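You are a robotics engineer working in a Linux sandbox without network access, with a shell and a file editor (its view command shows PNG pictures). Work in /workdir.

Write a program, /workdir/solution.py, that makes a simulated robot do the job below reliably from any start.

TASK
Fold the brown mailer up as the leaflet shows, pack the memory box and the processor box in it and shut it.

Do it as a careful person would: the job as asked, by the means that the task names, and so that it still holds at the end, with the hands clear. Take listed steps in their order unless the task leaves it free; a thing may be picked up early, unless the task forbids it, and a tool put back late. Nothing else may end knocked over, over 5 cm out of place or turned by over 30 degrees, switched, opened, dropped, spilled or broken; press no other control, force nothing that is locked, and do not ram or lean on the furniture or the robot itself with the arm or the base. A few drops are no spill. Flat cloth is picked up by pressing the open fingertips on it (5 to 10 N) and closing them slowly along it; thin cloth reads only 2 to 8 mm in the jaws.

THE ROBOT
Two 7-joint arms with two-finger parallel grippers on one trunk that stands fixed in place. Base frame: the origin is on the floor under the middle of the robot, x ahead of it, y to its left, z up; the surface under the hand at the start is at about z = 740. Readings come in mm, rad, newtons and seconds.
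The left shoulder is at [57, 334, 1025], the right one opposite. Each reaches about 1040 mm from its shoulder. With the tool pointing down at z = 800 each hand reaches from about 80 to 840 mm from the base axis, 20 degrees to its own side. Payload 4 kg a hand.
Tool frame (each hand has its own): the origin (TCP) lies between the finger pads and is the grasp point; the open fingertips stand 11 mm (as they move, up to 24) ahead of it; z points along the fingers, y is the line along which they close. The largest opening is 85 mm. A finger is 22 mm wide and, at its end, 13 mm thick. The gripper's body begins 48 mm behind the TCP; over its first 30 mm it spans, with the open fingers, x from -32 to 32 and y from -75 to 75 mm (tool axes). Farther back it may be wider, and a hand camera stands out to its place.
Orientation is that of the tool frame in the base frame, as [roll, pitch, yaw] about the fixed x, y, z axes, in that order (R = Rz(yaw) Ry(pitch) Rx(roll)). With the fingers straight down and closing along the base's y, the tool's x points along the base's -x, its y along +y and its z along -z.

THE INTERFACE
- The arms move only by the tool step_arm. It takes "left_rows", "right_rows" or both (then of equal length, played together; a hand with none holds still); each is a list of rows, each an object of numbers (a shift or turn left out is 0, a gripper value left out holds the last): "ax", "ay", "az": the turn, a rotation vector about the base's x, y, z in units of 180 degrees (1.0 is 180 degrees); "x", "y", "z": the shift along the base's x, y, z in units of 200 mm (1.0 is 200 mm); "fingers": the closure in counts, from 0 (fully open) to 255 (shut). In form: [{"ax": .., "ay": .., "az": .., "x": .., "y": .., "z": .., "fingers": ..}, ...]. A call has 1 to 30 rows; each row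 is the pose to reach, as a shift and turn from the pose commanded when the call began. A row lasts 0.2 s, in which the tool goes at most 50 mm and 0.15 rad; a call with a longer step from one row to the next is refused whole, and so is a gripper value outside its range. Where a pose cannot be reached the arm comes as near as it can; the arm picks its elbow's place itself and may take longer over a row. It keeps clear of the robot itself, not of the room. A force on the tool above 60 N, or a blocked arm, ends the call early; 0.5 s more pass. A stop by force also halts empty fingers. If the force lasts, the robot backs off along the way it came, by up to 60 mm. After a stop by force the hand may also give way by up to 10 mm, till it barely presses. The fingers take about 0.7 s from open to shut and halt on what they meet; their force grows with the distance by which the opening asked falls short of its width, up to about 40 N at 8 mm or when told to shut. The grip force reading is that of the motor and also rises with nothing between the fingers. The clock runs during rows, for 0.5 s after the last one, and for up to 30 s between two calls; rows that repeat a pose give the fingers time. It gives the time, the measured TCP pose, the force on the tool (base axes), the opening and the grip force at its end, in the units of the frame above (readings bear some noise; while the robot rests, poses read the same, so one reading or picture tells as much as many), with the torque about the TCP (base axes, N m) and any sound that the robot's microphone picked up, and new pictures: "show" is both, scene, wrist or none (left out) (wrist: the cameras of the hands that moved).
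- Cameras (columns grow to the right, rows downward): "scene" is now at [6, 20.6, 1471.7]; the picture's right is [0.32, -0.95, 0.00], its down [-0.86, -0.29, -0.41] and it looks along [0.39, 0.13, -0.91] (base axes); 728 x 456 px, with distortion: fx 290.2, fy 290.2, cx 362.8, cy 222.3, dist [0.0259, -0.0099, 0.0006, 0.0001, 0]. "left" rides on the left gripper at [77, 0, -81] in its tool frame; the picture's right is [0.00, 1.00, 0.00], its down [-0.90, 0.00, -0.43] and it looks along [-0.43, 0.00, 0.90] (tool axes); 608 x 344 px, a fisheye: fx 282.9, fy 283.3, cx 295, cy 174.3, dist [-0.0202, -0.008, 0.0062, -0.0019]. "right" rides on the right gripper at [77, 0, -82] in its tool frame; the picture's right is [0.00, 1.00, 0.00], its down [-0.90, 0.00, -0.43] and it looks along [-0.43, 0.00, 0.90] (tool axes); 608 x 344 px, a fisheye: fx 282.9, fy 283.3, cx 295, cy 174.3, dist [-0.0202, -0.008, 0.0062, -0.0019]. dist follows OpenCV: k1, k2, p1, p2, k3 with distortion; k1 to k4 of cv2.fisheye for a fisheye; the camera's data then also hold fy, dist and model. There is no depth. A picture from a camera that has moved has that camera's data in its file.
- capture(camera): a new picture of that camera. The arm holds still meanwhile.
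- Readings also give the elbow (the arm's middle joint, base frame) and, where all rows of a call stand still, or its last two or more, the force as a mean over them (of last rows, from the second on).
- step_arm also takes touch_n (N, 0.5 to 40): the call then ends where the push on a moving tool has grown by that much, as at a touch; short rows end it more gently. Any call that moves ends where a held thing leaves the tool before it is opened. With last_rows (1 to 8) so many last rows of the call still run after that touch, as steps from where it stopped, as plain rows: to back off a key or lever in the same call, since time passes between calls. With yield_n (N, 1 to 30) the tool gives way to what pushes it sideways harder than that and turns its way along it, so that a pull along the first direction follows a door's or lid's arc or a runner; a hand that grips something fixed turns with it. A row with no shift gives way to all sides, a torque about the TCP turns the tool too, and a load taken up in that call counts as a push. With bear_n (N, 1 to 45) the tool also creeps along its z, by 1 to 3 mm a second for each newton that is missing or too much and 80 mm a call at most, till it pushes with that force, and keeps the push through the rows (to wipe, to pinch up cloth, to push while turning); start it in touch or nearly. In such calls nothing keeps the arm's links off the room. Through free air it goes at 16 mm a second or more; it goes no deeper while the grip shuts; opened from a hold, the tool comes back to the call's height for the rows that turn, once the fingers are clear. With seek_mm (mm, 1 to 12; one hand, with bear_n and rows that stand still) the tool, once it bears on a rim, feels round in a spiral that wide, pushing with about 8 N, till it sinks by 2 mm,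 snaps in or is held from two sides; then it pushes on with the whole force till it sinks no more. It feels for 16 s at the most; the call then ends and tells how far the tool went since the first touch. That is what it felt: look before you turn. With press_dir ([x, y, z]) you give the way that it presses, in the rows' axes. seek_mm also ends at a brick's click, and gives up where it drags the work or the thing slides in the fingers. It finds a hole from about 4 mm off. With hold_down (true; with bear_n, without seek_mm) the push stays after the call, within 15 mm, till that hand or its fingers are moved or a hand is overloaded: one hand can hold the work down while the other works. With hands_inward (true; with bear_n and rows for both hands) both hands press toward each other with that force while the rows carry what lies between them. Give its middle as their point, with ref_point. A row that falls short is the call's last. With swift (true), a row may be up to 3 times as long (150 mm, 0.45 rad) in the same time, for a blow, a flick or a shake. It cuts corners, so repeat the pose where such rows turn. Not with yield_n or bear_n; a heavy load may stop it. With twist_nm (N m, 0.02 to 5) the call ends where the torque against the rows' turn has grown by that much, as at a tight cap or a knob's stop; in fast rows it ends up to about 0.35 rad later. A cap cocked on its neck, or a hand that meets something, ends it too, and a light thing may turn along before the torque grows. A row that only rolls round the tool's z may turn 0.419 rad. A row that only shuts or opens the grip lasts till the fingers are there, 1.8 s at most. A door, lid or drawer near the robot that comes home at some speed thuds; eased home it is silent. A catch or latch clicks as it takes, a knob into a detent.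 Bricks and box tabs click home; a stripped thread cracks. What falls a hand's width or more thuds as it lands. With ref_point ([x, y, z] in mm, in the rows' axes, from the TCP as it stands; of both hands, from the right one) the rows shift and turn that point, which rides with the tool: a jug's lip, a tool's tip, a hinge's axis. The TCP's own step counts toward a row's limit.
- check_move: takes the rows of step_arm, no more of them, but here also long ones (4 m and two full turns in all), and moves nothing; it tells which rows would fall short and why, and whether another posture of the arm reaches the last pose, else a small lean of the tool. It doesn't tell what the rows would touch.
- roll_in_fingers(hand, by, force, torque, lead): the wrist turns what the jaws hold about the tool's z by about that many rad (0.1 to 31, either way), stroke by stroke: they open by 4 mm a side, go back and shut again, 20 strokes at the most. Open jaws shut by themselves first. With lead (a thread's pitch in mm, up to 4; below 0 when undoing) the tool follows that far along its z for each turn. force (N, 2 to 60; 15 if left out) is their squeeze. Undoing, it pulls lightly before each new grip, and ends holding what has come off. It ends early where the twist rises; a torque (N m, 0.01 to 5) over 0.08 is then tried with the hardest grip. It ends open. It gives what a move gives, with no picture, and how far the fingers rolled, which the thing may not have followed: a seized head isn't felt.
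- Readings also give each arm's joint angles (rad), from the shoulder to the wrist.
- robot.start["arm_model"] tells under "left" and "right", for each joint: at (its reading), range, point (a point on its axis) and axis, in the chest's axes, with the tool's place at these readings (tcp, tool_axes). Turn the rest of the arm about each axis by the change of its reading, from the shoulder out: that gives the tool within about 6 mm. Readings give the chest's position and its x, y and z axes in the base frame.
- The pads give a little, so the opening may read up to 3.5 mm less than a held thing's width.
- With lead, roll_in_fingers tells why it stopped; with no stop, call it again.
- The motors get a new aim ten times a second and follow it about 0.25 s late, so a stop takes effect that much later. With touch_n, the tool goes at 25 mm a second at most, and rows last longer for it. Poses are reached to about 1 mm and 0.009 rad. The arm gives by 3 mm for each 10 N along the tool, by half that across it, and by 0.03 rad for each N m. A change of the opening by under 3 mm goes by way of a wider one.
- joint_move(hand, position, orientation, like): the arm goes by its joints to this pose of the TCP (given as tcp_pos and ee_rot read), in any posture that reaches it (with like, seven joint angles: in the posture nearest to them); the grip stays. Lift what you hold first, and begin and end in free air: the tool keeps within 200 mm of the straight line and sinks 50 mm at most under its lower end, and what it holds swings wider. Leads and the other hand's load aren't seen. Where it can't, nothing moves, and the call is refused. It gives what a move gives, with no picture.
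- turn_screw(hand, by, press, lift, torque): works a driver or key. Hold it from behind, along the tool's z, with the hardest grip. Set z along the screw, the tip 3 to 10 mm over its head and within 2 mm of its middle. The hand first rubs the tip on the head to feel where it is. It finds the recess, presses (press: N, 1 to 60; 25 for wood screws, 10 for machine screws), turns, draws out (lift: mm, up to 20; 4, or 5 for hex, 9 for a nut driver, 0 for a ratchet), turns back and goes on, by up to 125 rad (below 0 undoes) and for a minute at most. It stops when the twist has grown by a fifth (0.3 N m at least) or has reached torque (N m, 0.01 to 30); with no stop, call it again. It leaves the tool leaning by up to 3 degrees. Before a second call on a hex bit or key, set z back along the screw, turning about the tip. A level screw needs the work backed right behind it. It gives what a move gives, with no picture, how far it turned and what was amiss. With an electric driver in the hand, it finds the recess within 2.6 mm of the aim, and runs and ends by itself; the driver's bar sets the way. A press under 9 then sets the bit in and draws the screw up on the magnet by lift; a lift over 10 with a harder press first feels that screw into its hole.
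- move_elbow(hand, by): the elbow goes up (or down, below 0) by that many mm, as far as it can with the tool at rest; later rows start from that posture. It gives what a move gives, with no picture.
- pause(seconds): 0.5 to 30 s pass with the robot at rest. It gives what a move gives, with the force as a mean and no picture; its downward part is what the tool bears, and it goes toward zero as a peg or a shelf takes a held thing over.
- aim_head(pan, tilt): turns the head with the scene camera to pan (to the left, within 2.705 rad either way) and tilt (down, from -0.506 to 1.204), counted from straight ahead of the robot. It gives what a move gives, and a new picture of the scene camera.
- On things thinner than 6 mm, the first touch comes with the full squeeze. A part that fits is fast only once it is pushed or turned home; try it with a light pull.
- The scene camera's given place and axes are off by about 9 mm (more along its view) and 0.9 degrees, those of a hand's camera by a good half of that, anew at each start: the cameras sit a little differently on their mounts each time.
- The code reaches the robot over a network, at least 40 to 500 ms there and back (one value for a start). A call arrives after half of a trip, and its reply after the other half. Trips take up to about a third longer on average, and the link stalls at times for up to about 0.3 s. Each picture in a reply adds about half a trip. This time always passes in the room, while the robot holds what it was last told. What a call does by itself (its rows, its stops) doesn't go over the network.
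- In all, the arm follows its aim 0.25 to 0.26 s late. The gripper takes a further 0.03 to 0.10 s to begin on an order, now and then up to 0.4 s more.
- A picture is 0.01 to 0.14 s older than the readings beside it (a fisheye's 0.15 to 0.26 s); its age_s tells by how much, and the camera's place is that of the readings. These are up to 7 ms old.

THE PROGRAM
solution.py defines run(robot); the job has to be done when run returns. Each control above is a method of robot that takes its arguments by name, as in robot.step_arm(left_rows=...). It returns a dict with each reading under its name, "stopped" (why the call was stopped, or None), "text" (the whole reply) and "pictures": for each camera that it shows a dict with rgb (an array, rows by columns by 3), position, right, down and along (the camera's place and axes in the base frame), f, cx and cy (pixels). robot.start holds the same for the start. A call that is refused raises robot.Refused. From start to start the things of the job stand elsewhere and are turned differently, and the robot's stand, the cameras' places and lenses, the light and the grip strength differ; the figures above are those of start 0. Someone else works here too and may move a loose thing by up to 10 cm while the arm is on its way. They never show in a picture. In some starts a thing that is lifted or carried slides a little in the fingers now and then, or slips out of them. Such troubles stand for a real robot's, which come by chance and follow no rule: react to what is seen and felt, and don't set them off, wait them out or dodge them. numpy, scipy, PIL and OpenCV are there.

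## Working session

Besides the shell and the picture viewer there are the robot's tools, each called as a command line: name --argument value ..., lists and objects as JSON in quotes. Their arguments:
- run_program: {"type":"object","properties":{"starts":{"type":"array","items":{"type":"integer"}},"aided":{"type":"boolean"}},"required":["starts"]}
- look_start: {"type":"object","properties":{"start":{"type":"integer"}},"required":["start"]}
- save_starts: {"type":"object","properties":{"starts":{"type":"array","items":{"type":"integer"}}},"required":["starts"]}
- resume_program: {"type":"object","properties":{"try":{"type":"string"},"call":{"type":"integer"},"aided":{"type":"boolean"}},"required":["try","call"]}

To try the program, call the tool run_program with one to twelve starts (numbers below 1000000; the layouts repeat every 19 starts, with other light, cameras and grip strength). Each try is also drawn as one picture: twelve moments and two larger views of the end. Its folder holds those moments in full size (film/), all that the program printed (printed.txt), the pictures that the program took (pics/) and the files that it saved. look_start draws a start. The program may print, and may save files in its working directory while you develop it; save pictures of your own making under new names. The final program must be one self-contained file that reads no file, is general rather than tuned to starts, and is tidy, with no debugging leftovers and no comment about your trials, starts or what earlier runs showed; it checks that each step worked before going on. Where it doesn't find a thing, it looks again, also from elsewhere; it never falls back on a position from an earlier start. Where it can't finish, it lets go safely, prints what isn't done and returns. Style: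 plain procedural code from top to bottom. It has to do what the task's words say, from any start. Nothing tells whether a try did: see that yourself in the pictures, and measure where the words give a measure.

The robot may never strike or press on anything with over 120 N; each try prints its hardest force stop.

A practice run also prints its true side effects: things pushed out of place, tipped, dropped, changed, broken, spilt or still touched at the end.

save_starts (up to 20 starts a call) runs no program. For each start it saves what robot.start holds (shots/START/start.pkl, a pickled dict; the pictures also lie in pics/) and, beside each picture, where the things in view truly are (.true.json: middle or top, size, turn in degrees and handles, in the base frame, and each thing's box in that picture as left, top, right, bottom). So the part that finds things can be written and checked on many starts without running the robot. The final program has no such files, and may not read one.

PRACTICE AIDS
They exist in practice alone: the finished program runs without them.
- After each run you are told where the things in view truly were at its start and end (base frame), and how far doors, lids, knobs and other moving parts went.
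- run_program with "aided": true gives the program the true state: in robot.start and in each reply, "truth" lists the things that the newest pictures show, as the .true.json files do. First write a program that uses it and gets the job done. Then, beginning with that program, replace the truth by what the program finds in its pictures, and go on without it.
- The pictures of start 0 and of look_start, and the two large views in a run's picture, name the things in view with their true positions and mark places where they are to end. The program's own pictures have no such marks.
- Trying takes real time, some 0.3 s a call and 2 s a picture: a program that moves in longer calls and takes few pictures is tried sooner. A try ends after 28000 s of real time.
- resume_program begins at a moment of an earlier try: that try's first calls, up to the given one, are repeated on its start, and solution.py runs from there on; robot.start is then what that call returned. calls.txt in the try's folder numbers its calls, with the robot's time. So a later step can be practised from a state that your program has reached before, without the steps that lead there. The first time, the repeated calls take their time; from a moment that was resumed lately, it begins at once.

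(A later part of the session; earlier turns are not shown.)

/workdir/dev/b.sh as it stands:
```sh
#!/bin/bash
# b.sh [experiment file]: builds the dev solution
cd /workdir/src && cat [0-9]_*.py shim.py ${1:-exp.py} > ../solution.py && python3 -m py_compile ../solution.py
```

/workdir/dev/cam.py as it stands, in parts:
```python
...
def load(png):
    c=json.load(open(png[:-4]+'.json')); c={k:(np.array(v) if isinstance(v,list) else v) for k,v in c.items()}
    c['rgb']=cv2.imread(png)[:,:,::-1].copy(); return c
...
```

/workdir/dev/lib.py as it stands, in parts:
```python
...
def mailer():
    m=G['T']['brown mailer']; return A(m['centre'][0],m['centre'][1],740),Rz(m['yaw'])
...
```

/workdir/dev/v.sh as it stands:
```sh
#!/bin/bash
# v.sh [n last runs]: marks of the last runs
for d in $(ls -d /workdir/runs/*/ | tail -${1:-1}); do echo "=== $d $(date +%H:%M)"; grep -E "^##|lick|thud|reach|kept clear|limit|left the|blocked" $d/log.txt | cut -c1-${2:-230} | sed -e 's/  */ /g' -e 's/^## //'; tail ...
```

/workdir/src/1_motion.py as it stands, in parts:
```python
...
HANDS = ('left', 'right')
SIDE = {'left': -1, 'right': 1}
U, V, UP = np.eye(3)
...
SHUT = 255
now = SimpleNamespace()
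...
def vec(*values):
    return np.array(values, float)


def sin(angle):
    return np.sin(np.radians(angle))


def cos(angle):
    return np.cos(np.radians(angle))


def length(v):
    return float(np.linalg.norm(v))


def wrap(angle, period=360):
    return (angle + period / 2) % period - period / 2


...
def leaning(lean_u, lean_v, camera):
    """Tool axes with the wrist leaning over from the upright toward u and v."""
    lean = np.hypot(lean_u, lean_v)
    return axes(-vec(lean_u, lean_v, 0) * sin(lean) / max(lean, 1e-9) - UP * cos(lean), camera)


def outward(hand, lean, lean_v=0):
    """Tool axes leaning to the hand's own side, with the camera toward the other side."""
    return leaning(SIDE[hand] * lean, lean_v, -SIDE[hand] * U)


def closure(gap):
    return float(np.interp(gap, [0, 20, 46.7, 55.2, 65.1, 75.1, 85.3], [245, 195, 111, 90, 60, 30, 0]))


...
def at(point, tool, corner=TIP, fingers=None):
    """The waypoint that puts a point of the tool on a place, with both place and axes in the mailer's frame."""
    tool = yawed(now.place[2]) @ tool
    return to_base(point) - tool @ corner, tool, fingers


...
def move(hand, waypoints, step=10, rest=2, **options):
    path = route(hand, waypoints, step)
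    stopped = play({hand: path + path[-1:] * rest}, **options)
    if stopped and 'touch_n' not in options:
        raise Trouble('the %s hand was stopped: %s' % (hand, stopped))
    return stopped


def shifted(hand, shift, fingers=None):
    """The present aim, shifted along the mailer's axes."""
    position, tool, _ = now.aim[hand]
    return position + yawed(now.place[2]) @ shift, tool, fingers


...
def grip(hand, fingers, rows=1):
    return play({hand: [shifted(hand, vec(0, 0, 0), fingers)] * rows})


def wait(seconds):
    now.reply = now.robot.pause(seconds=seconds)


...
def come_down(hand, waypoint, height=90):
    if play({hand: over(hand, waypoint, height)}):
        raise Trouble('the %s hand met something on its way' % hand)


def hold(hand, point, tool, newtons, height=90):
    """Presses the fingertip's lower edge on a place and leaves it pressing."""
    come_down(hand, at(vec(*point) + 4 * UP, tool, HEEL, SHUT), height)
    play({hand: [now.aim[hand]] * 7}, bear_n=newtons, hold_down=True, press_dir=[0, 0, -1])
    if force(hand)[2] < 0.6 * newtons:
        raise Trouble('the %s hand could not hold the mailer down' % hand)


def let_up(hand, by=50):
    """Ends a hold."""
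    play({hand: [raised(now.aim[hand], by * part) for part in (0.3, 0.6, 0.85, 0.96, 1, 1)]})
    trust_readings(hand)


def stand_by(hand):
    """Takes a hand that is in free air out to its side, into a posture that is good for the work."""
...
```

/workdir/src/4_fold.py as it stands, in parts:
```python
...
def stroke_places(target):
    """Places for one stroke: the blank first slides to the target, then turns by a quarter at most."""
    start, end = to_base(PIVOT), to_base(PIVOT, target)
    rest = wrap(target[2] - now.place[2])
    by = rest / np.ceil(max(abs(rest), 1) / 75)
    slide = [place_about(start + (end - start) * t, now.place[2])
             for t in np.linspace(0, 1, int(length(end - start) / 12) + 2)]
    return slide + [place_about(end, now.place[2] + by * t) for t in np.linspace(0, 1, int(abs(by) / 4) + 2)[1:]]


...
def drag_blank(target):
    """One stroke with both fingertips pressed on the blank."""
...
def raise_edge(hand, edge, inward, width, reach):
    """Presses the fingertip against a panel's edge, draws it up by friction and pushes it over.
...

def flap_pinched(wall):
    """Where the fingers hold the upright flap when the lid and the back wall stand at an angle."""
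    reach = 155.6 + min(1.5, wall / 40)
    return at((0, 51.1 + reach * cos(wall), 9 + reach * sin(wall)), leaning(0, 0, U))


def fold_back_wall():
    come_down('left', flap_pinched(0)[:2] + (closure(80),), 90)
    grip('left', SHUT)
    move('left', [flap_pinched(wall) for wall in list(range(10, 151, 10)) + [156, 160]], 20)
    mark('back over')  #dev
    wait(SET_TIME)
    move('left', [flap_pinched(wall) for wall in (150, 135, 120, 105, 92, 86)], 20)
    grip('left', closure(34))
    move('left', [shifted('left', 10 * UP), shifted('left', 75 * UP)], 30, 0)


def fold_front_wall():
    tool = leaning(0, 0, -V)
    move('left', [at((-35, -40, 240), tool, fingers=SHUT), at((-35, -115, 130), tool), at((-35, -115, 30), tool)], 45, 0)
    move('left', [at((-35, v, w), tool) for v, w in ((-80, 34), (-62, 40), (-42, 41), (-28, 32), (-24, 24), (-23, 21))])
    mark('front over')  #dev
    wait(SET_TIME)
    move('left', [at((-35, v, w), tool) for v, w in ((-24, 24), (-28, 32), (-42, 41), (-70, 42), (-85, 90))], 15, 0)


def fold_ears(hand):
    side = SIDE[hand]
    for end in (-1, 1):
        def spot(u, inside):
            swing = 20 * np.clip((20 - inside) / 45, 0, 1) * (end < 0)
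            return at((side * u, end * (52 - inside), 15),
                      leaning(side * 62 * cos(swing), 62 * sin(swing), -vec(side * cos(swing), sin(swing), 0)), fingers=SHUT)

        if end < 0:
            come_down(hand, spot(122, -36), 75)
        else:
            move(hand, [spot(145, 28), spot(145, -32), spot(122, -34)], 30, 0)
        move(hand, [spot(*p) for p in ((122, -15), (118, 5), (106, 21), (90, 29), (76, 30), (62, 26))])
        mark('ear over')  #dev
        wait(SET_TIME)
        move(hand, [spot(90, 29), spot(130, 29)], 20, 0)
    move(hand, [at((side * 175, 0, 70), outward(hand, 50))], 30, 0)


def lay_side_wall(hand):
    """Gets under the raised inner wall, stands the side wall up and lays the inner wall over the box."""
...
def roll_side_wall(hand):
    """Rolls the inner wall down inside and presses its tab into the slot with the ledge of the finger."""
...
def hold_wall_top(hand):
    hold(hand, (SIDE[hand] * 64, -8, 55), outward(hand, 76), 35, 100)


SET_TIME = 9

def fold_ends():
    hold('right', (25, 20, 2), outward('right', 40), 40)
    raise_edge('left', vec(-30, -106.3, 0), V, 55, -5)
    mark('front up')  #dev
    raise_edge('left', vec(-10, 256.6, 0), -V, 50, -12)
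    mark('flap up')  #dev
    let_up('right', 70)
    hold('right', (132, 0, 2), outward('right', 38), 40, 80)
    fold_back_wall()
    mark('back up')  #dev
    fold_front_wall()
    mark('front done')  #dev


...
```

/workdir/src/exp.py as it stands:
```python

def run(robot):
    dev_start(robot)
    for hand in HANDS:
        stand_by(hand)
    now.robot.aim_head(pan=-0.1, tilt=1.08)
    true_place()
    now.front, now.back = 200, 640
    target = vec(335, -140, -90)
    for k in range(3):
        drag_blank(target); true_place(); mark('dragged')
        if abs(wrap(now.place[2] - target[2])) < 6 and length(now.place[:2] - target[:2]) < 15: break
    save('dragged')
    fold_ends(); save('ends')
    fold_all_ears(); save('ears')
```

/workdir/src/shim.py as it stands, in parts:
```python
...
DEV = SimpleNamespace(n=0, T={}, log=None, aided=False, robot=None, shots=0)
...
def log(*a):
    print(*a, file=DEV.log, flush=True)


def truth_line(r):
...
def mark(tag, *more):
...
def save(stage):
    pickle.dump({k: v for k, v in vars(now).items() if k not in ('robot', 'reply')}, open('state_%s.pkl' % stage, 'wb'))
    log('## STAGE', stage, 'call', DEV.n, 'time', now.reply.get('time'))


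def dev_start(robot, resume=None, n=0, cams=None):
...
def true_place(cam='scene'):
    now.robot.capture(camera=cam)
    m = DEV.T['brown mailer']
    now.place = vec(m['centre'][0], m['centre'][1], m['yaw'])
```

```bash
cd /workdir && cat dev/x_wings.py; echo ------; cat dev/x_close.py; echo ------; cat dev/lib.py; echo -----; cat dev/kin.py dev/cam.py dev/m.py
```

```text
import sys; sys.path.insert(0,'/workdir/dev')
from steps import *
def run(robot):
    init(robot); remail()
    H,l,n=lidframe(); U=A(1,0,0)
    RL,RR=wingR('left',l),wingR('right',l)
    o=H+l*30-U*77.5
    sweep('left',[(o-U*90+l*20-n*0,RL,CEN,cnt(40)),(o-U*55+l*15,RL,CEN),(o+U*14,RL,CEN)],mm=25); grip('left',255)
    w=H+l*60+U*77.5; K=H+l*99.6
    sweep('right',[(A(170,80,200),RR,CEN)],mm=40,hold=0)
    crimp('right',w,U,n,RR,gap=12)
    fd=lambda t:l*C(t)+n*S(t); fn=lambda t:n*C(t)-l*S(t)
    side=lambda t,u,off=0,b=33:(K+fd(t)*b+fn(t)*off+U*u,wingR('right',fd(t),88),CEN)
    RF=frame(D(*-l),D(-1,0,0))
    sweep('right',[(K+U*130-n*30+l*60,RR,CEN,255),(K+U*10-n*35+l*70,RF,CEN),(K+U*10-n*25+l*35,RF,CEN)],mm=40,hold=0)
    sweep('right',[(K+U*10+l*x+n*y,RF,CEN) for x,y in ((30,-5),(24,10),(12,22),(2,26),(-5,25))]); brief('right'); snap('left')
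    sweep('right',[(K+U*10+l*x+n*y,RF,CEN) for x,y in ((20,20),(60,10))],mm=20); snap('left')
    t=55
    sweep('right',[side(t,150,-20)+(cnt(40),),side(t,110),side(t,52)],mm=30); snap('left'); grip('right',255); snap('left')
    grip('left',cnt(36)); sweep('left',[(o-U*70+l*20,RL,CEN)],mm=25,hold=0)
    wl=H+l*60-U*77.5
    crimp('left',wl,-U,n,RL,gap=12)
    grip('right',cnt(40)); sweep('right',[side(t,120)],mm=25,hold=0); snap()
    R=T((80,0),(-1,0))
    sweep('right',[((150,-36,100),R,NX,255),((80,-36,75),R,NX),((80,-36,61),R,NX)],mm=25)
    play({'right':[G['cmd']['right']]*5},bear_n=25,hold_down=True,press_dir=[0,0,-1],tag='hold'); brief('right'); snap('right')
    log('CLAMP',G['n'])
    sweep('left',[clamp(100,40,u=-140,up=50),clamp(100,40,up=50),clamp(100,40,up=10)],mm=30); snap('right')
    for seq in (((92,42),(84,46),(75,52)),((68,62),(61,75),(54,88)),((47,98),(40,104),(33,105)),((27,105),(21,104))):
        sweep('left',[clamp(*q) for q in seq],mm=10); brief('left'); snap('right'); snap('scene')
    release('right',25); rel('right',D(80,0,10)); snap()
    Hh=A(-10,53,57); ap=lambda e,d:Hh+vw(e)*d+vw(e+90)
    sweep('left',[jaws(ap(20,62.6),vw(-18),48),jaws(ap(18,62.6),vw(-5),56),jaws(ap(16,64),vw(10),60)],mm=8); brief('left'); snap('right')
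    sweep('left',[jaws(ap(10,68),vw(12),50),jaws(ap(4,74),vw(12),40)],mm=6); brief('left'); snap('right')
    rel('left',[0,0,-20],mm=2,touch_n=8); brief('left'); snap(); snap('right'); pause(5)
    rel('left',[0,0,80],mm=8); snap(); pause(20); snap(); snap('right')
------
import sys; sys.path.insert(0,'/workdir/dev')
from steps import *
def run(robot):
    init(robot); remail()
    sweep('left',[clamp(100,40,u=-140,up=30),clamp(100,40,up=30),clamp(100,40,up=10)],mm=30); snap('right')
    for seq in (((92,42),(84,46),(75,52)),((68,62),(61,75),(54,88)),((47,98),(40,104),(33,105)),((27,105),(21,104))):
        sweep('left',[clamp(*q) for q in seq],mm=10); brief('left'); snap('right'); snap('scene')
    release('right',25); rel('right',D(80,0,10)); snap()
    Hh=A(-20,53,57); ap=lambda e,d:Hh+vw(e)*d+vw(e+90)
    sweep('left',[jaws(ap(20,62.6),vw(-18),48),jaws(ap(18,62.6),vw(-5),56),jaws(ap(16,64),vw(10),60)],mm=8); brief('left'); snap('right')
    sweep('left',[jaws(ap(10,68),vw(12),50),jaws(ap(4,74),vw(12),40)],mm=6); brief('left'); snap('right')
    rel('left',[0,0,-20],mm=2,touch_n=8); brief('left'); snap(); snap('right'); pause(5)
    rel('left',[0,0,80],mm=8); snap(); pause(20); snap(); snap('right')
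------
import numpy as np, pickle, time
from scipy.spatial.transform import Rotation as Rot
np.set_printoptions(precision=1,suppress=True,linewidth=200)
G={}
HANDS=('left','right')
LOG=None
def log(*a):
    print(*a,file=G['log'],flush=True)
def A(*a): return np.array(a,float)
def unit(v): v=np.array(v,float); return v/np.linalg.norm(v)
def rv(v): return Rot.from_rotvec(v).as_matrix()
def rot(axis,deg): return rv(unit(axis)*np.radians(deg))
def Rx(d): return rot([1,0,0],d)
def Ry(d): return rot([0,1,0],d)
def Rz(d): return rot([0,0,1],d)
def frame(z,x):
    z=unit(z); x=np.array(x,float); x=unit(x-z*(x@z))
    return np.c_[x,np.cross(z,x),z]
DOWN=frame([0,0,-1],[-1,0,0])
def pose(h,r=None):
    r=r or G['r']
    return np.array(r[h+'_tcp_pos'],float), Rot.from_euler('xyz',r[h+'_ee_rot']).as_matrix()
def force(h): return np.array(G['r'][h+'_contact_force'],float)
def init(robot):
    G['robot']=robot; G['r']=robot.start; G['log']=open('log.txt','w'); G['n']=0
    if 'left_tcp_pos' not in G['r']: G['r']=robot.pause(seconds=0.5); G['n']+=1
    G['cmd']={h:pose(h) for h in HANDS}
    G['T']={}
    note(robot.start)
def note(r):
    for t in r.get('truth') or []: G['T'][t['name']]=t
def extra(r):
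    keep=[l for l in r['text'].split('\n') if not l.startswith(('time:','left_','right_','chest','head pan','left joints','right joints','stops so far'))]
    return ' | '.join(keep)
def report(tag,hands):
    r=G['r']; s=f"[{G['n']}] {r['time']:.1f} {tag}"
    for h in hands:
        p,R=pose(h); pc,Rc=G['cmd'][h]
        s+=f" {h[0].upper()} p{p} e{p-pc} a{np.degrees(Rot.from_matrix(R@Rc.T).as_rotvec())} F{force(h)} g{r[h+'_finger_gap']}"
    log(s,extra(r))
    with open('joints.txt','a') as f: print(G['n'],*[x for h in HANDS for x in list(r[h+'_tcp_pos'])+list(r[h+'_ee_rot'])+list(r[h+'_joint angles'])+list(r[h+'_elbow'])],file=f)
FWD=frame([0,0,-1],[1,0,0])
def split(h,R):
    z=R[:,2]; ax=np.cross([0,0,-1],z); s=np.linalg.norm(ax)
    t=ax/s*np.arctan2(s,-z[2]) if s>1e-9 else np.zeros(3)
    x=rv(t).T@R[:,0]; mid=55 if h=='right' else -55
    return t,(np.degrees(np.arctan2(x[1],x[0]))-mid+180)%360-180+mid
def interp(a,b,mm=45,rad=0.14,n=None,h=None):
    d=b[0]-a[0]; w=Rot.from_matrix(b[1]@a[1].T).as_rotvec()
    if h and np.linalg.norm(w)>0.3:
        (t0,y0),(t1,y1)=split(h,a[1]),split(h,b[1])
        n=n or int(max(np.linalg.norm(d)/mm,np.hypot(np.linalg.norm(t1-t0),np.radians(y1-y0))*1.15/rad))+1
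        while True:
            out=[(a[0]+d*k/n,rv(t0+(t1-t0)*k/n)@Rz(y0+(y1-y0)*k/n)@FWD) for k in range(0,n+1)]
            if max(Rot.from_matrix(q[1]@r[1].T).magnitude() for q,r in zip(out,out[1:]))<0.148: return out[1:]
            n+=1
    n=n or int(max(np.linalg.norm(d)/mm,np.linalg.norm(w)/rad))+1
    return [(a[0]+d*k/n,rv(w*k/n)@a[1]) for k in range(1,n+1)]
def play(paths,fingers=None,tag='',**opt):
    """paths: hand -> list of (p,R[,fingers])"""
    n=max(len(v) for v in paths.values())
    paths={h:list(v)+[v[-1]]*(n-len(v)) for h,v in paths.items()}
    i=0
    while i<n:
        m=min(30,n-i)
        for h,v in paths.items():
            for k in range(m):
                if Rot.from_matrix(v[i+k][1]@G['cmd'][h][1].T).magnitude()>2.9: m=k; break
        kw={}
        for h,v in paths.items():
            p0,R0=G['cmd'][h]; rows=[]
            for q in v[i:i+m]:
                d=(q[0]-p0)/200; w=Rot.from_matrix(q[1]@R0.T).as_rotvec()/np.pi
                row=dict(x=d[0],y=d[1],z=d[2],ax=w[0],ay=w[1],az=w[2])
                if len(q)>2 and q[2] is not None: row['fingers']=q[2]
                elif fingers is not None: row['fingers']=fingers
                rows.append({k:float(x) for k,x in row.items()})
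            kw[h+'_rows']=rows
        r=G['robot'].step_arm(**kw,**opt); G['r']=r; G['n']+=1; note(r)
        for h,v in paths.items():
            pts=[G['cmd'][h]]+[q[:2] for q in v[i:i+m]]
            G['cmd'][h]=pts[-1]
            if r['stopped'] and "on the row's line" in r['text']:
                p=pose(h)[0]; best=None
                for a,b in zip(pts,pts[1:]):
                    d=b[0]-a[0]; t=np.clip((p-a[0])@d/max(d@d,1e-9),0,1); q=a[0]+t*d; e=np.linalg.norm(q-p)
                    if best is None or e<best[0]: best=(e,q,rv(t*Rot.from_matrix(b[1]@a[1].T).as_rotvec())@a[1])
                G['cmd'][h]=best[1:]
            elif r['stopped'] or 'bear_n' in opt: G['cmd'][h]=pose(h)
        if r['stopped']:
            for h in HANDS:
                if h not in paths: G['cmd'][h]=pose(h)
        report(tag,paths)
        for h,v in paths.items():
            if not r['stopped'] and not opt and i+m==n and n>1 and np.linalg.norm(v[-1][0]-v[-2][0])<2 and np.linalg.norm(force(h))<1.8:
                G['cmd'][h]=(G['cmd'][h][0]+0.7*(pose(h)[0]-G['cmd'][h][0]),G['cmd'][h][1])
        if 'out of reach' in r['text'] or 'kept clear' in r['text']:
            if not G.get('lax'): raise RuntimeError('reach: '+extra(r))
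            for h in paths: G['cmd'][h]=pose(h)
        if r['stopped']: break
        i+=m
    return r
def go(h,p,R=None,mm=45,rad=0.14,hold=0,**kw):
    a=G['cmd'][h]; b=(np.array(p,float),a[1] if R is None else R)
    return play({h:interp(a,b,mm,rad,h=h)+[b]*hold},**kw)
def via(h,pts,mm=45,rad=0.14,hold=0,**kw):
    a=G['cmd'][h]; path=[]
    for q in pts:
        b=(np.array(q[0],float),a[1] if q[1] is None else q[1]); f=q[2] if len(q)>2 else None
        path+=[x+(f,) for x in interp(a,b,mm,rad,h=h)]; a=b
    return play({h:path+[path[-1]]*hold},**kw)
def rel(h,d,**kw): return go(h,G['cmd'][h][0]+np.array(d,float),**kw)
def grip(h,f,n=1): return play({h:[G['cmd'][h]]*n},fingers=f,tag='grip')
def pause(s=0.5,hands=HANDS):
    G['r']=G['robot'].pause(seconds=s); G['n']+=1; report('pause',hands)
SHORT={'front wall':'F','back wall':'B','lid':'Lid','tuck flap':'Tk'}
for s in ('left','right'):
    for k,v in {'front ear':'fe','back ear':'be','outer wall':'ow','wall top':'wt','inner wall':'iw','lid wing':'wg'}.items(): SHORT[s+' '+k]=s[0].upper()+v
def snap(cam='scene',tag=''):
    r=G['robot'].capture(camera=cam); G['n']+=1; note(r); state(r,tag+' '+cam)
    return r['pictures'][cam]
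def state(r,tag):
    T={t['name']:t for t in r.get('truth') or []}
    m=T.get('brown mailer')
    log(f"[{G['n']}] SEEN {tag}:",(m['centre'],m['yaw'],m['tilt']) if m else '',' '.join(f"{v}={T['brown mailer '+k]['now']:.0f}" for k,v in SHORT.items() if 'brown mailer '+k in T))
def mailer():
    m=G['T']['brown mailer']; return A(m['centre'][0],m['centre'][1],740),Rz(m['yaw'])
TIP=23.9
def W(u,v,w):
    o,R=G['M']; return o+R@A(u,v,w)
def D(u,v,w): return G['M'][1]@A(u,v,w)
def tcp(tip,R,off=(0,0,TIP)): return np.array(tip,float)-R@np.array(off,float)
def remail():
    snap('scene'); G['M']=mailer()
def FM(h): return G['M'][1].T@force(h)
def tipM(h,off=(0,0,TIP)):
    p,R=pose(h); return G['M'][1].T@(p+R@np.array(off,float)-G['M'][0])
def brief(h,tag=''):
    log(f"      {tag} tipM{tipM(h)} FM{FM(h)}")

def now(k): return G['T']['brown mailer '+k]['now']
def hold(h,u,v,R,N=25):
    go(h,tcp(W(u,v,14),R),R,fingers=255)
    rel(h,[0,0,-20],mm=3,touch_n=3,tag='touch')
    play({h:[G['cmd'][h]]*4},bear_n=N,hold_down=True,press_dir=[0,0,-1],tag='hold')
def unhold(h,up=40):
    rel(h,[0,0,up],mm=12,hold=2); G['cmd'][h]=(pose(h)[0],G['cmd'][h][1])
def edge_lift(h,edge,n,L,top,R,off=11,Fn=8):
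    """edge: (u,v) of the edge; n: inward direction in mailer axes"""
    n=A(n[0],n[1],0); t=np.cross([0,0,1],n); e=A(edge[0],edge[1],0)
    go(h,tcp(W(*(e-n*(off+5)+A(0,0,8))),R),R,fingers=255,hold=1)
    rel(h,[0,0,-14],mm=2,touch_n=2,tag='table')
    rel(h,D(*n*12),mm=1,touch_n=3,tag='edge')
    for k in range(5):
        F=FM(h)
        if abs(-F@n-Fn)<2: break
        rel(h,D(*(t*(F@t)*0.3+n*np.clip((Fn+F@n)*0.3,-2,2))),mm=0.7,hold=3); brief(h,'pre')
    prev=0
    for al in top:
        p0=G['cmd'][h][0]; F=FM(h); Fr=-(F@n)*np.cos(np.radians(prev))+F[2]*np.sin(np.radians(prev))
        c=t*(F@t)*0.3+(n*np.cos(np.radians(prev))-A(0,0,np.sin(np.radians(prev))))*np.clip((Fn-Fr)*0.2,-1,1)
        path=[(p0+D(*(c*(k+1)/8+n*L*(np.cos(np.radians(prev))-np.cos(np.radians(x)))+A(0,0,L*(np.sin(np.radians(x))-np.sin(np.radians(prev)))))),R) for k,x in enumerate(np.linspace(prev,al,9)[1:])]
        play({h:path+[path[-1]]*3}); brief(h,al); prev=al
-----
import numpy as np, pickle
from scipy.spatial.transform import Rotation as Rot
AM=pickle.load(open('/workdir/shots/8/start.pkl','rb'))['arm_model']
CH=np.array([0,0,1025.])
def fk(h,q,AM=AM):
    m=AM[h]; R=np.eye(3); t=np.zeros(3); P=[]; X=[]
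    for a,p,d in zip(np.array(m['axis']),np.array(m['point']),np.array(q)-m['at']):
        P.append(R@p+t); X.append(R@a); Q=Rot.from_rotvec(a*d).as_matrix()
        t=t+R@(p-Q@p); R=R@Q
    return R@m['tcp']+t+CH,R@np.array(m['tool_axes']).T,np.array(P)+CH,np.array(X)
def ik(h,p,R,q,pref=None,it=60):
    q=np.array(q,float)
    for k in range(it):
        c,Q,P,X=fk(h,q)
        e=np.r_[(p-c)/300,Rot.from_matrix(R@Q.T).as_rotvec()]
        J=np.r_[np.cross(X,c-P).T/300,X.T]
        Ji=J.T@np.linalg.inv(J@J.T+1e-4*np.eye(6))
        d=Ji@e
        if pref is not None: d+=(np.eye(7)-Ji@J)@(0.5*pref(q))
        q+=d*min(1,0.4/max(np.abs(d).max(),1e-9))
        if np.abs(d).max()<1e-4: break
    return q,np.linalg.norm(e)
import numpy as np, cv2, json, pickle
def load(png):
    c=json.load(open(png[:-4]+'.json')); c={k:(np.array(v) if isinstance(v,list) else v) for k,v in c.items()}
    c['rgb']=cv2.imread(png)[:,:,::-1].copy(); return c
def project(c,P):
    Q=(np.asarray(P,float)-c['position'])@np.c_[c['right'],c['down'],c['along']]
    x,y,z=Q[...,0],Q[...,1],Q[...,2]; k=c['dist']
    if c['model']=='fisheye':
        r=np.hypot(x,y)+1e-9; t=np.arctan2(r,z); s=t*(1+k[0]*t**2+k[1]*t**4+k[2]*t**6+k[3]*t**8)/r; a,b=x*s,y*s
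    else:
        a,b=x/z,y/z; r2=a*a+b*b; s=1+k[0]*r2+k[1]*r2**2+k[4]*r2**3
        a,b=a*s+2*k[2]*a*b+k[3]*(r2+2*a*a),b*s+k[2]*(r2+2*b*b)+2*k[3]*a*b
    return np.stack([c['cx']+c['f']*a,c['cy']+c['fy']*b],-1)
def rectify(c,o,ex,ey,nx,ny):
    j,i=np.meshgrid(np.arange(nx),np.arange(ny)); P=o+j[...,None]*np.array(ex)+i[...,None]*np.array(ey)
    uv=project(c,P).astype(np.float32); return cv2.remap(c['rgb'],uv[...,0],uv[...,1],cv2.INTER_CUBIC)
#!/usr/bin/env python3
"""montage: m.py [run] [-c cols] [-s scale] [-crop l,t,r,b] patterns..."""
import sys,glob,os
from PIL import Image, ImageDraw
a=sys.argv[1:]; cols=2; sc=1; crop=None; run=sorted(glob.glob('/workdir/runs/*/'))[-1]; pats=[]; out='/workdir/tmp/a.png'
while a:
    x=a.pop(0)
    if x=='-c': cols=int(a.pop(0))
    elif x=='-s': sc=float(a.pop(0))
    elif x=='-o': out='/workdir/tmp/'+a.pop(0)+'.png'
    elif x=='-r': run=glob.glob('/workdir/runs/*'+a.pop(0)+'_*/')[0]
    elif x=='-crop': crop=tuple(int(v) for v in a.pop(0).split(','))
    else: pats.append(x)
fs=[]
for p in pats: fs+=sorted(glob.glob(run+'pics/*'+p+'*.png')) if '/' not in p else sorted(glob.glob(run+p+'*.png'))
fs=[f for f in fs if '/000_' not in f]
ims=[]
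for f in fs:
    im=Image.open(f).convert('RGB')
    if crop: im=im.crop(crop)
    im=im.resize((int(im.width*sc),int(im.height*sc)),Image.LANCZOS); ImageDraw.Draw(im).text((3,3),os.path.basename(f),fill=(255,255,0)); ims.append(im)
w=max(i.width for i in ims); h=max(i.height for i in ims); cols=min(cols,len(ims))
M=Image.new('RGB',(w*cols,h*((len(ims)+cols-1)//cols)))
for k,i in enumerate(ims): M.paste(i,((k%cols)*w,(k//cols)*h))
M.save(out); print([os.path.basename(f) for f in fs],M.size)
```

View /workdir/start0/pics/000_scene.png

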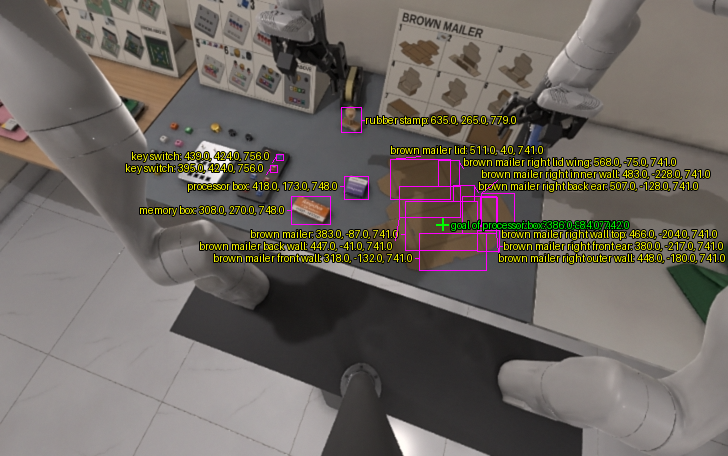

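```bash
cd /workdir && bash dev/v.sh; ls runs/068_start10 runs/068_start10/pics; python3 dev/m.py -r 068 -c 2 scene
```

```text
=== /workdir/runs/068_start10/ 13:52
[5] spots {'left': (-100, -78), 'right': (0, 228)} [ 348. -110. 223.] (455,-89,741|176,0) 
[14] dragged (356,-99,741|-150,0) 
[15] spots {'left': (-175, 0), 'right': (50, 170)} [ 335. -140. -90.] (356,-99,741|-150,0) 
[23] dragged (339,-114,741|-113,0) 
[24] spots {'left': (-175, 0), 'right': (175, 0)} [ 335. -140. -90.] (339,-114,741|-113,0) 
[32] dragged (337,-137,741|-99,0) 
STAGE dragged call 32 time 44.6
[39] raised L[ 0.7 -3. 0.1] R[ 2.2 3. 41.2] (338,-137,741|-99,0) F=96
[41] front up R[ 1.9 2.8 40.5] (337,-137,741|-99,0) F=47
[42] 67.0 step_arm L tip[-10.6 248.9 87. ] F[0.4 0.8 0.2] g0 left hand out of reach, approached as far as the arm can: row 10 (row 10: joint 4 at its end (1 is at the shoulder); short by 21.0 mm and 0.0 rad)
  File "solution.py", line 193, in play
    raise Trouble('an arm could not reach its place')
<run_path>.Trouble: an arm could not reach its place
runs/068_start10:
calls.txt
film
film.png
joints.txt
log.txt
pics
printed.txt
shot_003.pkl
shot_004.pkl
shot_005.pkl
shot_013.pkl
shot_014.pkl
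shot_015.pkl
shot_022.pkl
shot_023.pkl
shot_024.pkl
shot_031.pkl
shot_032.pkl
shot_039.pkl
shot_041.pkl
solution.py
state_dragged.pkl

runs/068_start10/pics:
000_left.json
000_left.png
000_right.json
000_right.png
000_scene.json
000_scene.png
004_scene.json
004_scene.png
005_scene.json
005_scene.png
006_scene.json
006_scene.png
016_scene.json
016_scene.png
017_scene.json
017_scene.png
018_scene.json
018_scene.png
027_scene.json
027_scene.png
028_scene.json
028_scene.png
029_scene.json
029_scene.png
037_scene.json
037_scene.png
038_scene.json
038_scene.png
047_scene.json
047_scene.png
049_scene.json
049_scene.png
['004_scene.png', '005_scene.png', '006_scene.png', '016_scene.png', '017_scene.png', '018_scene.png', '027_scene.png', '028_scene.png', '029_scene.png', '037_scene.png', '038_scene.png', '047_scene.png', '049_scene.png'] (1456, 3192)
```

View /workdir/tmp/a.png

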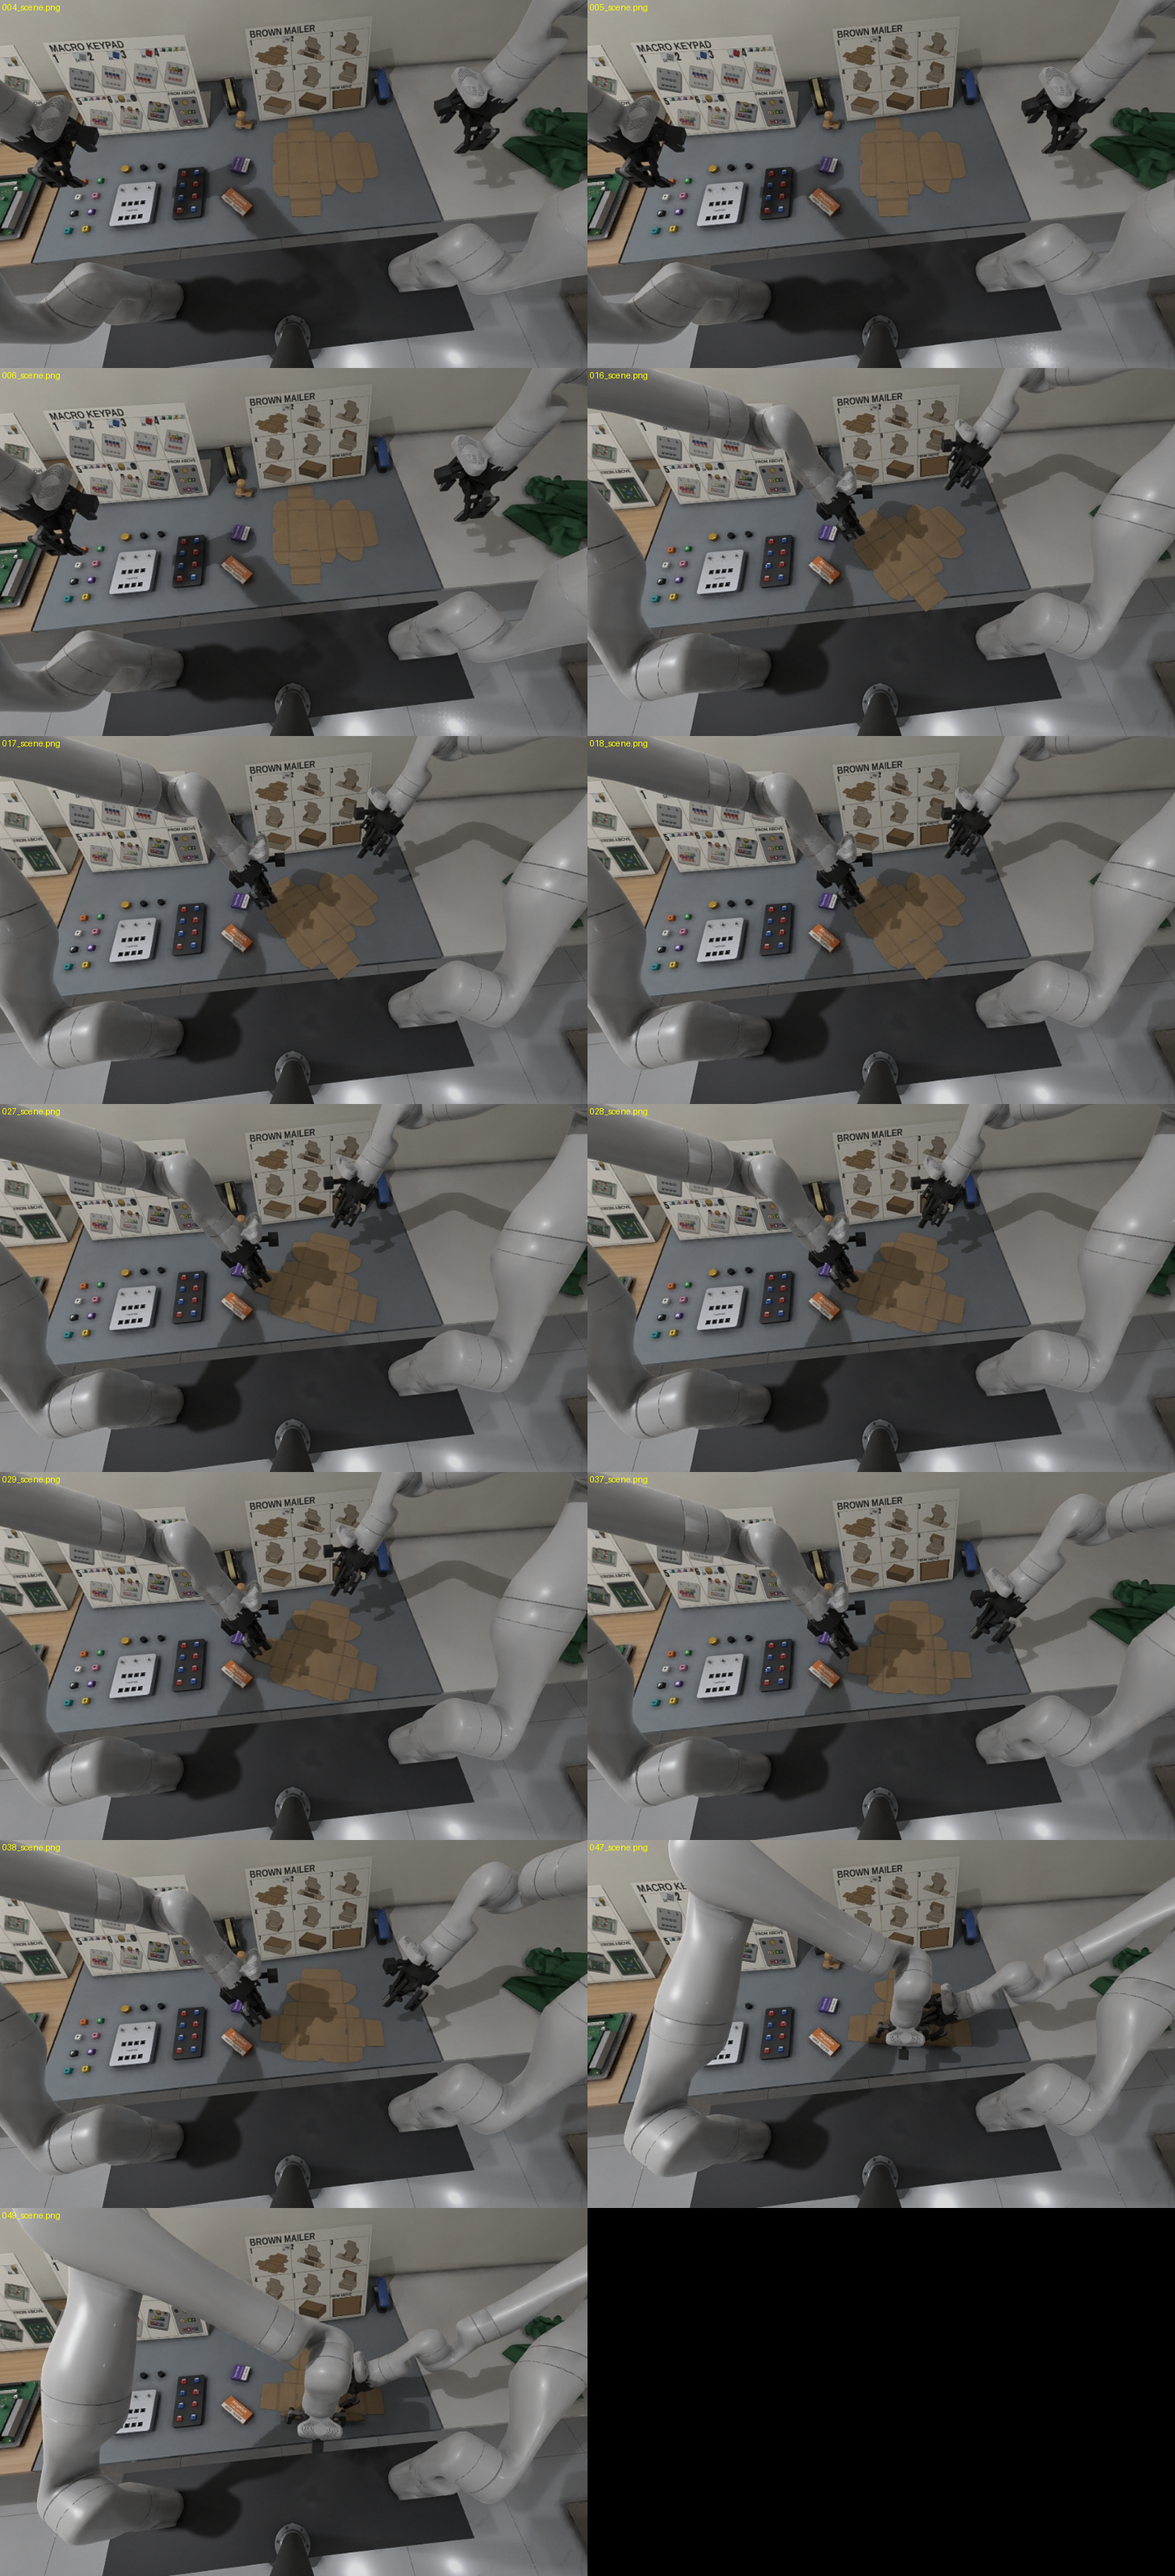

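```bash
cd /workdir && python3 - <<'E'
import json,glob,numpy as np
for s in range(19):
    T={}
    for f in glob.glob(f'shots/{s}/pics/*.true.json'):
        d=json.load(open(f)); d=d if isinstance(d,list) else d.get('things',d)
        for t in d: T[t['name']]=t
    if s==0:
        for k in ('brown mailer','brown mailer lid','memory box'): print(T[k])
        print(list(T))
    m=T['brown mailer']; a=T['memory box']; b=T['processor box']; st=T.get('rubber stamp')
    ks=[t['centre'] for n,t in T.items() if 'switch' in n]
    print(s,m['centre'][:2],m['yaw'],m['size'],'mem',a['centre'],a['yaw'],'cpu',b['centre'],b['yaw'],'d=%.0f'%np.hypot(*(np.array(a['centre'])-b['centre'])[:2]),'stamp',st and st['centre'][:2])
E
```

```text
{'name': 'brown mailer', 'centre': [383.0, -87.0, 741.0], 'size': [171.0, 102.0, 2.0], 'yaw': -55.0, 'tilt': 0, 'foot_top_z': [740.0, 742.0], 'box': [42, 7, 135, 134]}
{'name': 'brown mailer lid', 'centre': [511.0, 4.0, 741.0], 'moves': 'turns', 'axis': [0.58, -0.82, 0.0], 'pivot': [470.0, -25.0, 741.0], 'now': -0.0, 'shut_open': [90.0, 0.0], 'box': [92, 87, 181, 191]}
{'name': 'memory box', 'centre': [308.0, 270.0, 748.0], 'size': [98.0, 44.0, 17.0], 'yaw': -96.0, 'tilt': 0, 'foot_top_z': [740.0, 757.0], 'box': [248, -23, 330, 17]}
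['brown mailer', 'memory box', 'brown mailer inside', 'processor box', 'brown mailer right back ear', 'brown mailer right wall top', 'brown mailer right inner wall', 'brown mailer right outer wall', 'brown mailer right lid wing', 'brown mailer right front ear', 'brown mailer back wall', 'brown mailer lid', 'brown mailer front wall', 'key switch', 'rubber stamp']
0 [383.0, -87.0] -55.0 [171.0, 102.0, 2.0] mem [308.0, 270.0, 748.0] -96.0 cpu [418.0, 173.0, 748.0] 90.0 d=147 stamp [635.0, 265.0]
1 [359.0, -205.0] -64.0 [171.0, 102.0, 2.0] mem [288.0, 150.0, 748.0] -11.0 cpu [358.0, 28.0, 748.0] -179.0 d=141 stamp [635.0, 115.0]
2 [535.0, -241.0] -107.0 [171.0, 102.0, 2.0] mem [461.0, 62.0, 748.0] -97.0 cpu [625.0, -34.0, 750.0] -143.0 d=190 stamp None
3 [448.0, -145.0] 166.0 [171.0, 102.0, 2.0] mem [324.0, 71.0, 748.0] 5.0 cpu [430.0, 112.0, 748.0] 155.0 d=114 stamp [685.0, 115.0]
4 [385.0, -75.0] -95.0 [171.0, 102.0, 2.0] mem [566.0, 289.0, 748.0] 109.0 cpu [592.0, 172.0, 748.0] -65.0 d=120 stamp None
5 [529.0, -91.0] 83.0 [171.0, 102.0, 2.0] mem [392.0, 112.0, 748.0] 77.0 cpu [517.0, 202.0, 748.0] -149.0 d=154 stamp None
6 [384.0, -249.0] -125.0 [171.0, 102.0, 2.0] mem [255.0, 42.0, 748.0] 73.0 cpu [402.0, 45.0, 748.0] 69.0 d=147 stamp None
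7 [443.0, -113.0] 139.0 [171.0, 102.0, 2.0] mem [333.0, 119.0, 748.0] -119.0 cpu [467.0, 187.0, 748.0] 117.0 d=150 stamp [685.0, 165.0]
8 [446.0, -120.0] -99.0 [171.0, 102.0, 2.0] mem [403.0, 151.0, 748.0] -76.0 cpu [508.0, 126.0, 748.0] -171.0 d=108 stamp None
9 [337.0, -268.0] -103.0 [171.0, 102.0, 2.0] mem [503.0, 16.0, 748.0] 3.0 cpu [515.0, -78.0, 748.0] -76.0 d=95 stamp None
10 [455.0, -89.0] 176.0 [171.0, 102.0, 2.0] mem [321.0, 141.0, 748.0] -135.0 cpu [457.0, 129.0, 748.0] -18.0 d=137 stamp [635.0, 115.0]
11 [285.0, -116.0] -95.0 [171.0, 102.0, 2.0] mem [345.0, 102.0, 750.0] -9.0 cpu [459.0, 1.0, 750.0] -113.0 d=152 stamp [635.0, 115.0]
12 [556.0, 42.0] 146.0 [171.0, 102.0, 2.0] mem [464.0, 270.0, 748.0] -144.0 cpu [616.0, 245.0, 748.0] 124.0 d=154 stamp None
13 [407.0, -89.0] -58.0 [171.0, 102.0, 2.0] mem [374.0, 217.0, 748.0] -75.0 cpu [492.0, 137.0, 750.0] 166.0 d=143 stamp [635.0, 265.0]
14 [419.0, -226.0] 167.0 [171.0, 102.0, 2.0] mem [270.0, -8.0, 748.0] -85.0 cpu [511.0, -61.0, 748.0] 59.0 d=247 stamp None
15 [457.0, -1.0] -124.0 [171.0, 102.0, 2.0] mem [620.0, 89.0, 750.0] -144.0 cpu [463.0, 165.0, 750.0] -8.0 d=174 stamp None
16 [388.0, -261.0] -54.0 [171.0, 102.0, 2.0] mem [309.0, 65.0, 748.0] 50.0 cpu [424.0, 52.0, 748.0] -98.0 d=116 stamp None
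17 [462.0, -250.0] -20.0 [171.0, 102.0, 2.0] mem [344.0, 38.0, 748.0] -71.0 cpu [556.0, 68.0, 748.0] 128.0 d=214 stamp None
18 [567.0, -51.0] -25.0 [171.0, 102.0, 2.0] mem [432.0, 186.0, 748.0] 150.0 cpu [430.0, 279.0, 748.0] -81.0 d=93 stamp None
```

```bash
cd /workdir && python3 - <<'E'
import re
s=open('src/4_fold.py').read()
s=s.replace('''    rest = wrap(target[2] - now.place[2])
    by = rest / np.ceil(max(abs(rest), 1) / 75)
''','''    rest = 1.25 * wrap(target[2] - now.place[2])
    by = rest / np.ceil(max(abs(rest), 1) / 75)
''')
a=s.index('def flap_pinched'); b=s.index('def fold_ears')
s=s[:a]+'''def flap_pinched(wall):
    """Where the fingers hold the upright flap when the lid and the back wall stand at an angle."""
    reach = 155.6 + min(1.5, wall / 40)
    return at((10, 51.1 + reach * cos(wall), 9 + reach * sin(wall)), leaning(0, 0, -U))


def fold_back_wall():
    come_down('right', flap_pinched(0)[:2] + (closure(80),), 90)
    grip('right', SHUT)
    move('right', [flap_pinched(wall) for wall in list(range(10, 151, 10)) + [156, 160]], 20)
    mark('back over')  #dev
    wait(SET_TIME)
    move('right', [flap_pinched(wall) for wall in (150, 135, 120, 105, 92, 86)], 20)
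    grip('right', closure(34))
    move('right', [shifted('right', 10 * UP), shifted('right', 75 * UP)], 30, 0)


def fold_front_wall():
    tool = leaning(0, 0, -V)
    move('right', [at((30, -40, 240), tool, fingers=SHUT), at((30, -115, 130), tool), at((30, -115, 30), tool)], 45, 0)
    move('right', [at((30, v, w), tool) for v, w in ((-80, 34), (-62, 40), (-42, 41), (-28, 32), (-24, 24), (-23, 21))])
    mark('front over')  #dev
    wait(SET_TIME)
    move('right', [at((30, v, w), tool) for v, w in ((-24, 24), (-28, 32), (-42, 41), (-70, 42), (-85, 90))], 15, 0)


'''+s[b:]
a=s.index('def fold_ends')
s=s[:a]+'''def watch(hand):
    """Takes a free hand to where its camera sees the whole mailer."""
    come_down(hand, at((SIDE[hand] * 150, -15, 130), outward(hand, 42), fingers=SHUT), 100)


def fold_ends():
    hold('left', (-25, 20, 2), outward('left', 40), 40)
    raise_edge('right', vec(30, -106.3, 0), V, 55, -5)
    mark('front up')  #dev
    raise_edge('right', vec(10, 256.6, 0), -V, 50, -12)
    mark('flap up')  #dev
    let_up('left', 70)
    hold('left', (-132, 0, 2), outward('left', 38), 40, 80)
    watch('right'); look('right')
    fold_back_wall()
    mark('back up')  #dev
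    fold_front_wall()
    watch('right'); look('right')


def fold_all_ears():
    hold('right', (132, 0, 2), outward('right', 38), 40, 80)
    let_up('left', 60)
    watch('left'); look('left')
    fold_ears('left')
    watch('left'); look('left')
    hold('left', (-24, -8, 2), outward('left', 28), 30, 100)
    let_up('right', 60)
    watch('right'); look('right')
    fold_ears('right')
    watch('right'); look('right')


def fold_right_side():
    raise_edge('right', vec(204, 0, 0), -U, 57, 15)
    look('right')
    lay_side_wall('right')
    mark('laid')  #dev
    let_up('left', 90)
    hold('left', (-130, -12, 2), outward('left', 35), 35)
    look('left')
    roll_side_wall('right')
    hold_wall_top('right')
    mark('top held', now.clicked)  #dev


def fold_left_side():
    let_up('left', 60)
    watch('left'); look('left')
    raise_edge('left', vec(-204, 0, 0), U, 57, 15)
    look('left')
    lay_side_wall('left')
    mark('laid')  #dev
    roll_side_wall('left')
    hold_wall_top('left')
    mark('top held', now.clicked)  #dev
    let_up('left', 60)
    watch('left'); look('left')
'''
open('src/4_fold.py','w').write(s)
s=open('src/shim.py').read()
s+='''

def look(hand):
    for cam in (hand, 'scene'):
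        r = now.robot.capture(camera=cam)
        log('## [%d] look' % DEV.n, cam, truth_line(r))
    m = DEV.T['brown mailer']
    now.place = vec(m['centre'][0], m['centre'][1], m['yaw'])


def true_target():
    now.robot.capture(camera='scene')
    x, y, _ = DEV.T['rubber stamp']['centre']
    now.front, now.back = x - 435, x + 5
    return vec(max(330, now.back - 310), np.clip(y - 380, -150, -60), -90)
'''
open('src/shim.py','w').write(s)
open('src/exp.py','w').write('''
def run(robot):
    dev_start(robot)
    log('REAL', time.time())
    for hand in HANDS:
        stand_by(hand)
    now.robot.aim_head(pan=-0.1, tilt=1.08)
    true_place()
    target = true_target()
    for k in range(7):
        if abs(wrap(now.place[2] - target[2])) < 5 and length(now.place[:2] - target[:2]) < 15: break
        drag_blank(target); true_place(); mark('dragged')
    for hand in HANDS:
        s = SIDE[hand]
        for point, tool in (((s * 110, 40, 200), outward(hand, 30)), ((s * 60, 20, 170), leaning(s * 12, -10, -V)), ((s * 150, -15, 130), outward(hand, 42))):
            come_down(hand, at(point, tool, fingers=SHUT), 100); look(hand)
        move(hand, [at((s * 260, -15, 150), outward(hand, 42))], 45, 0)
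    save('dragged')
    fold_ends(); save('ends')
    fold_all_ears(); save('ears')
    log('REAL', time.time())
''')
E
bash dev/b.sh
```

```text
(no output)
```

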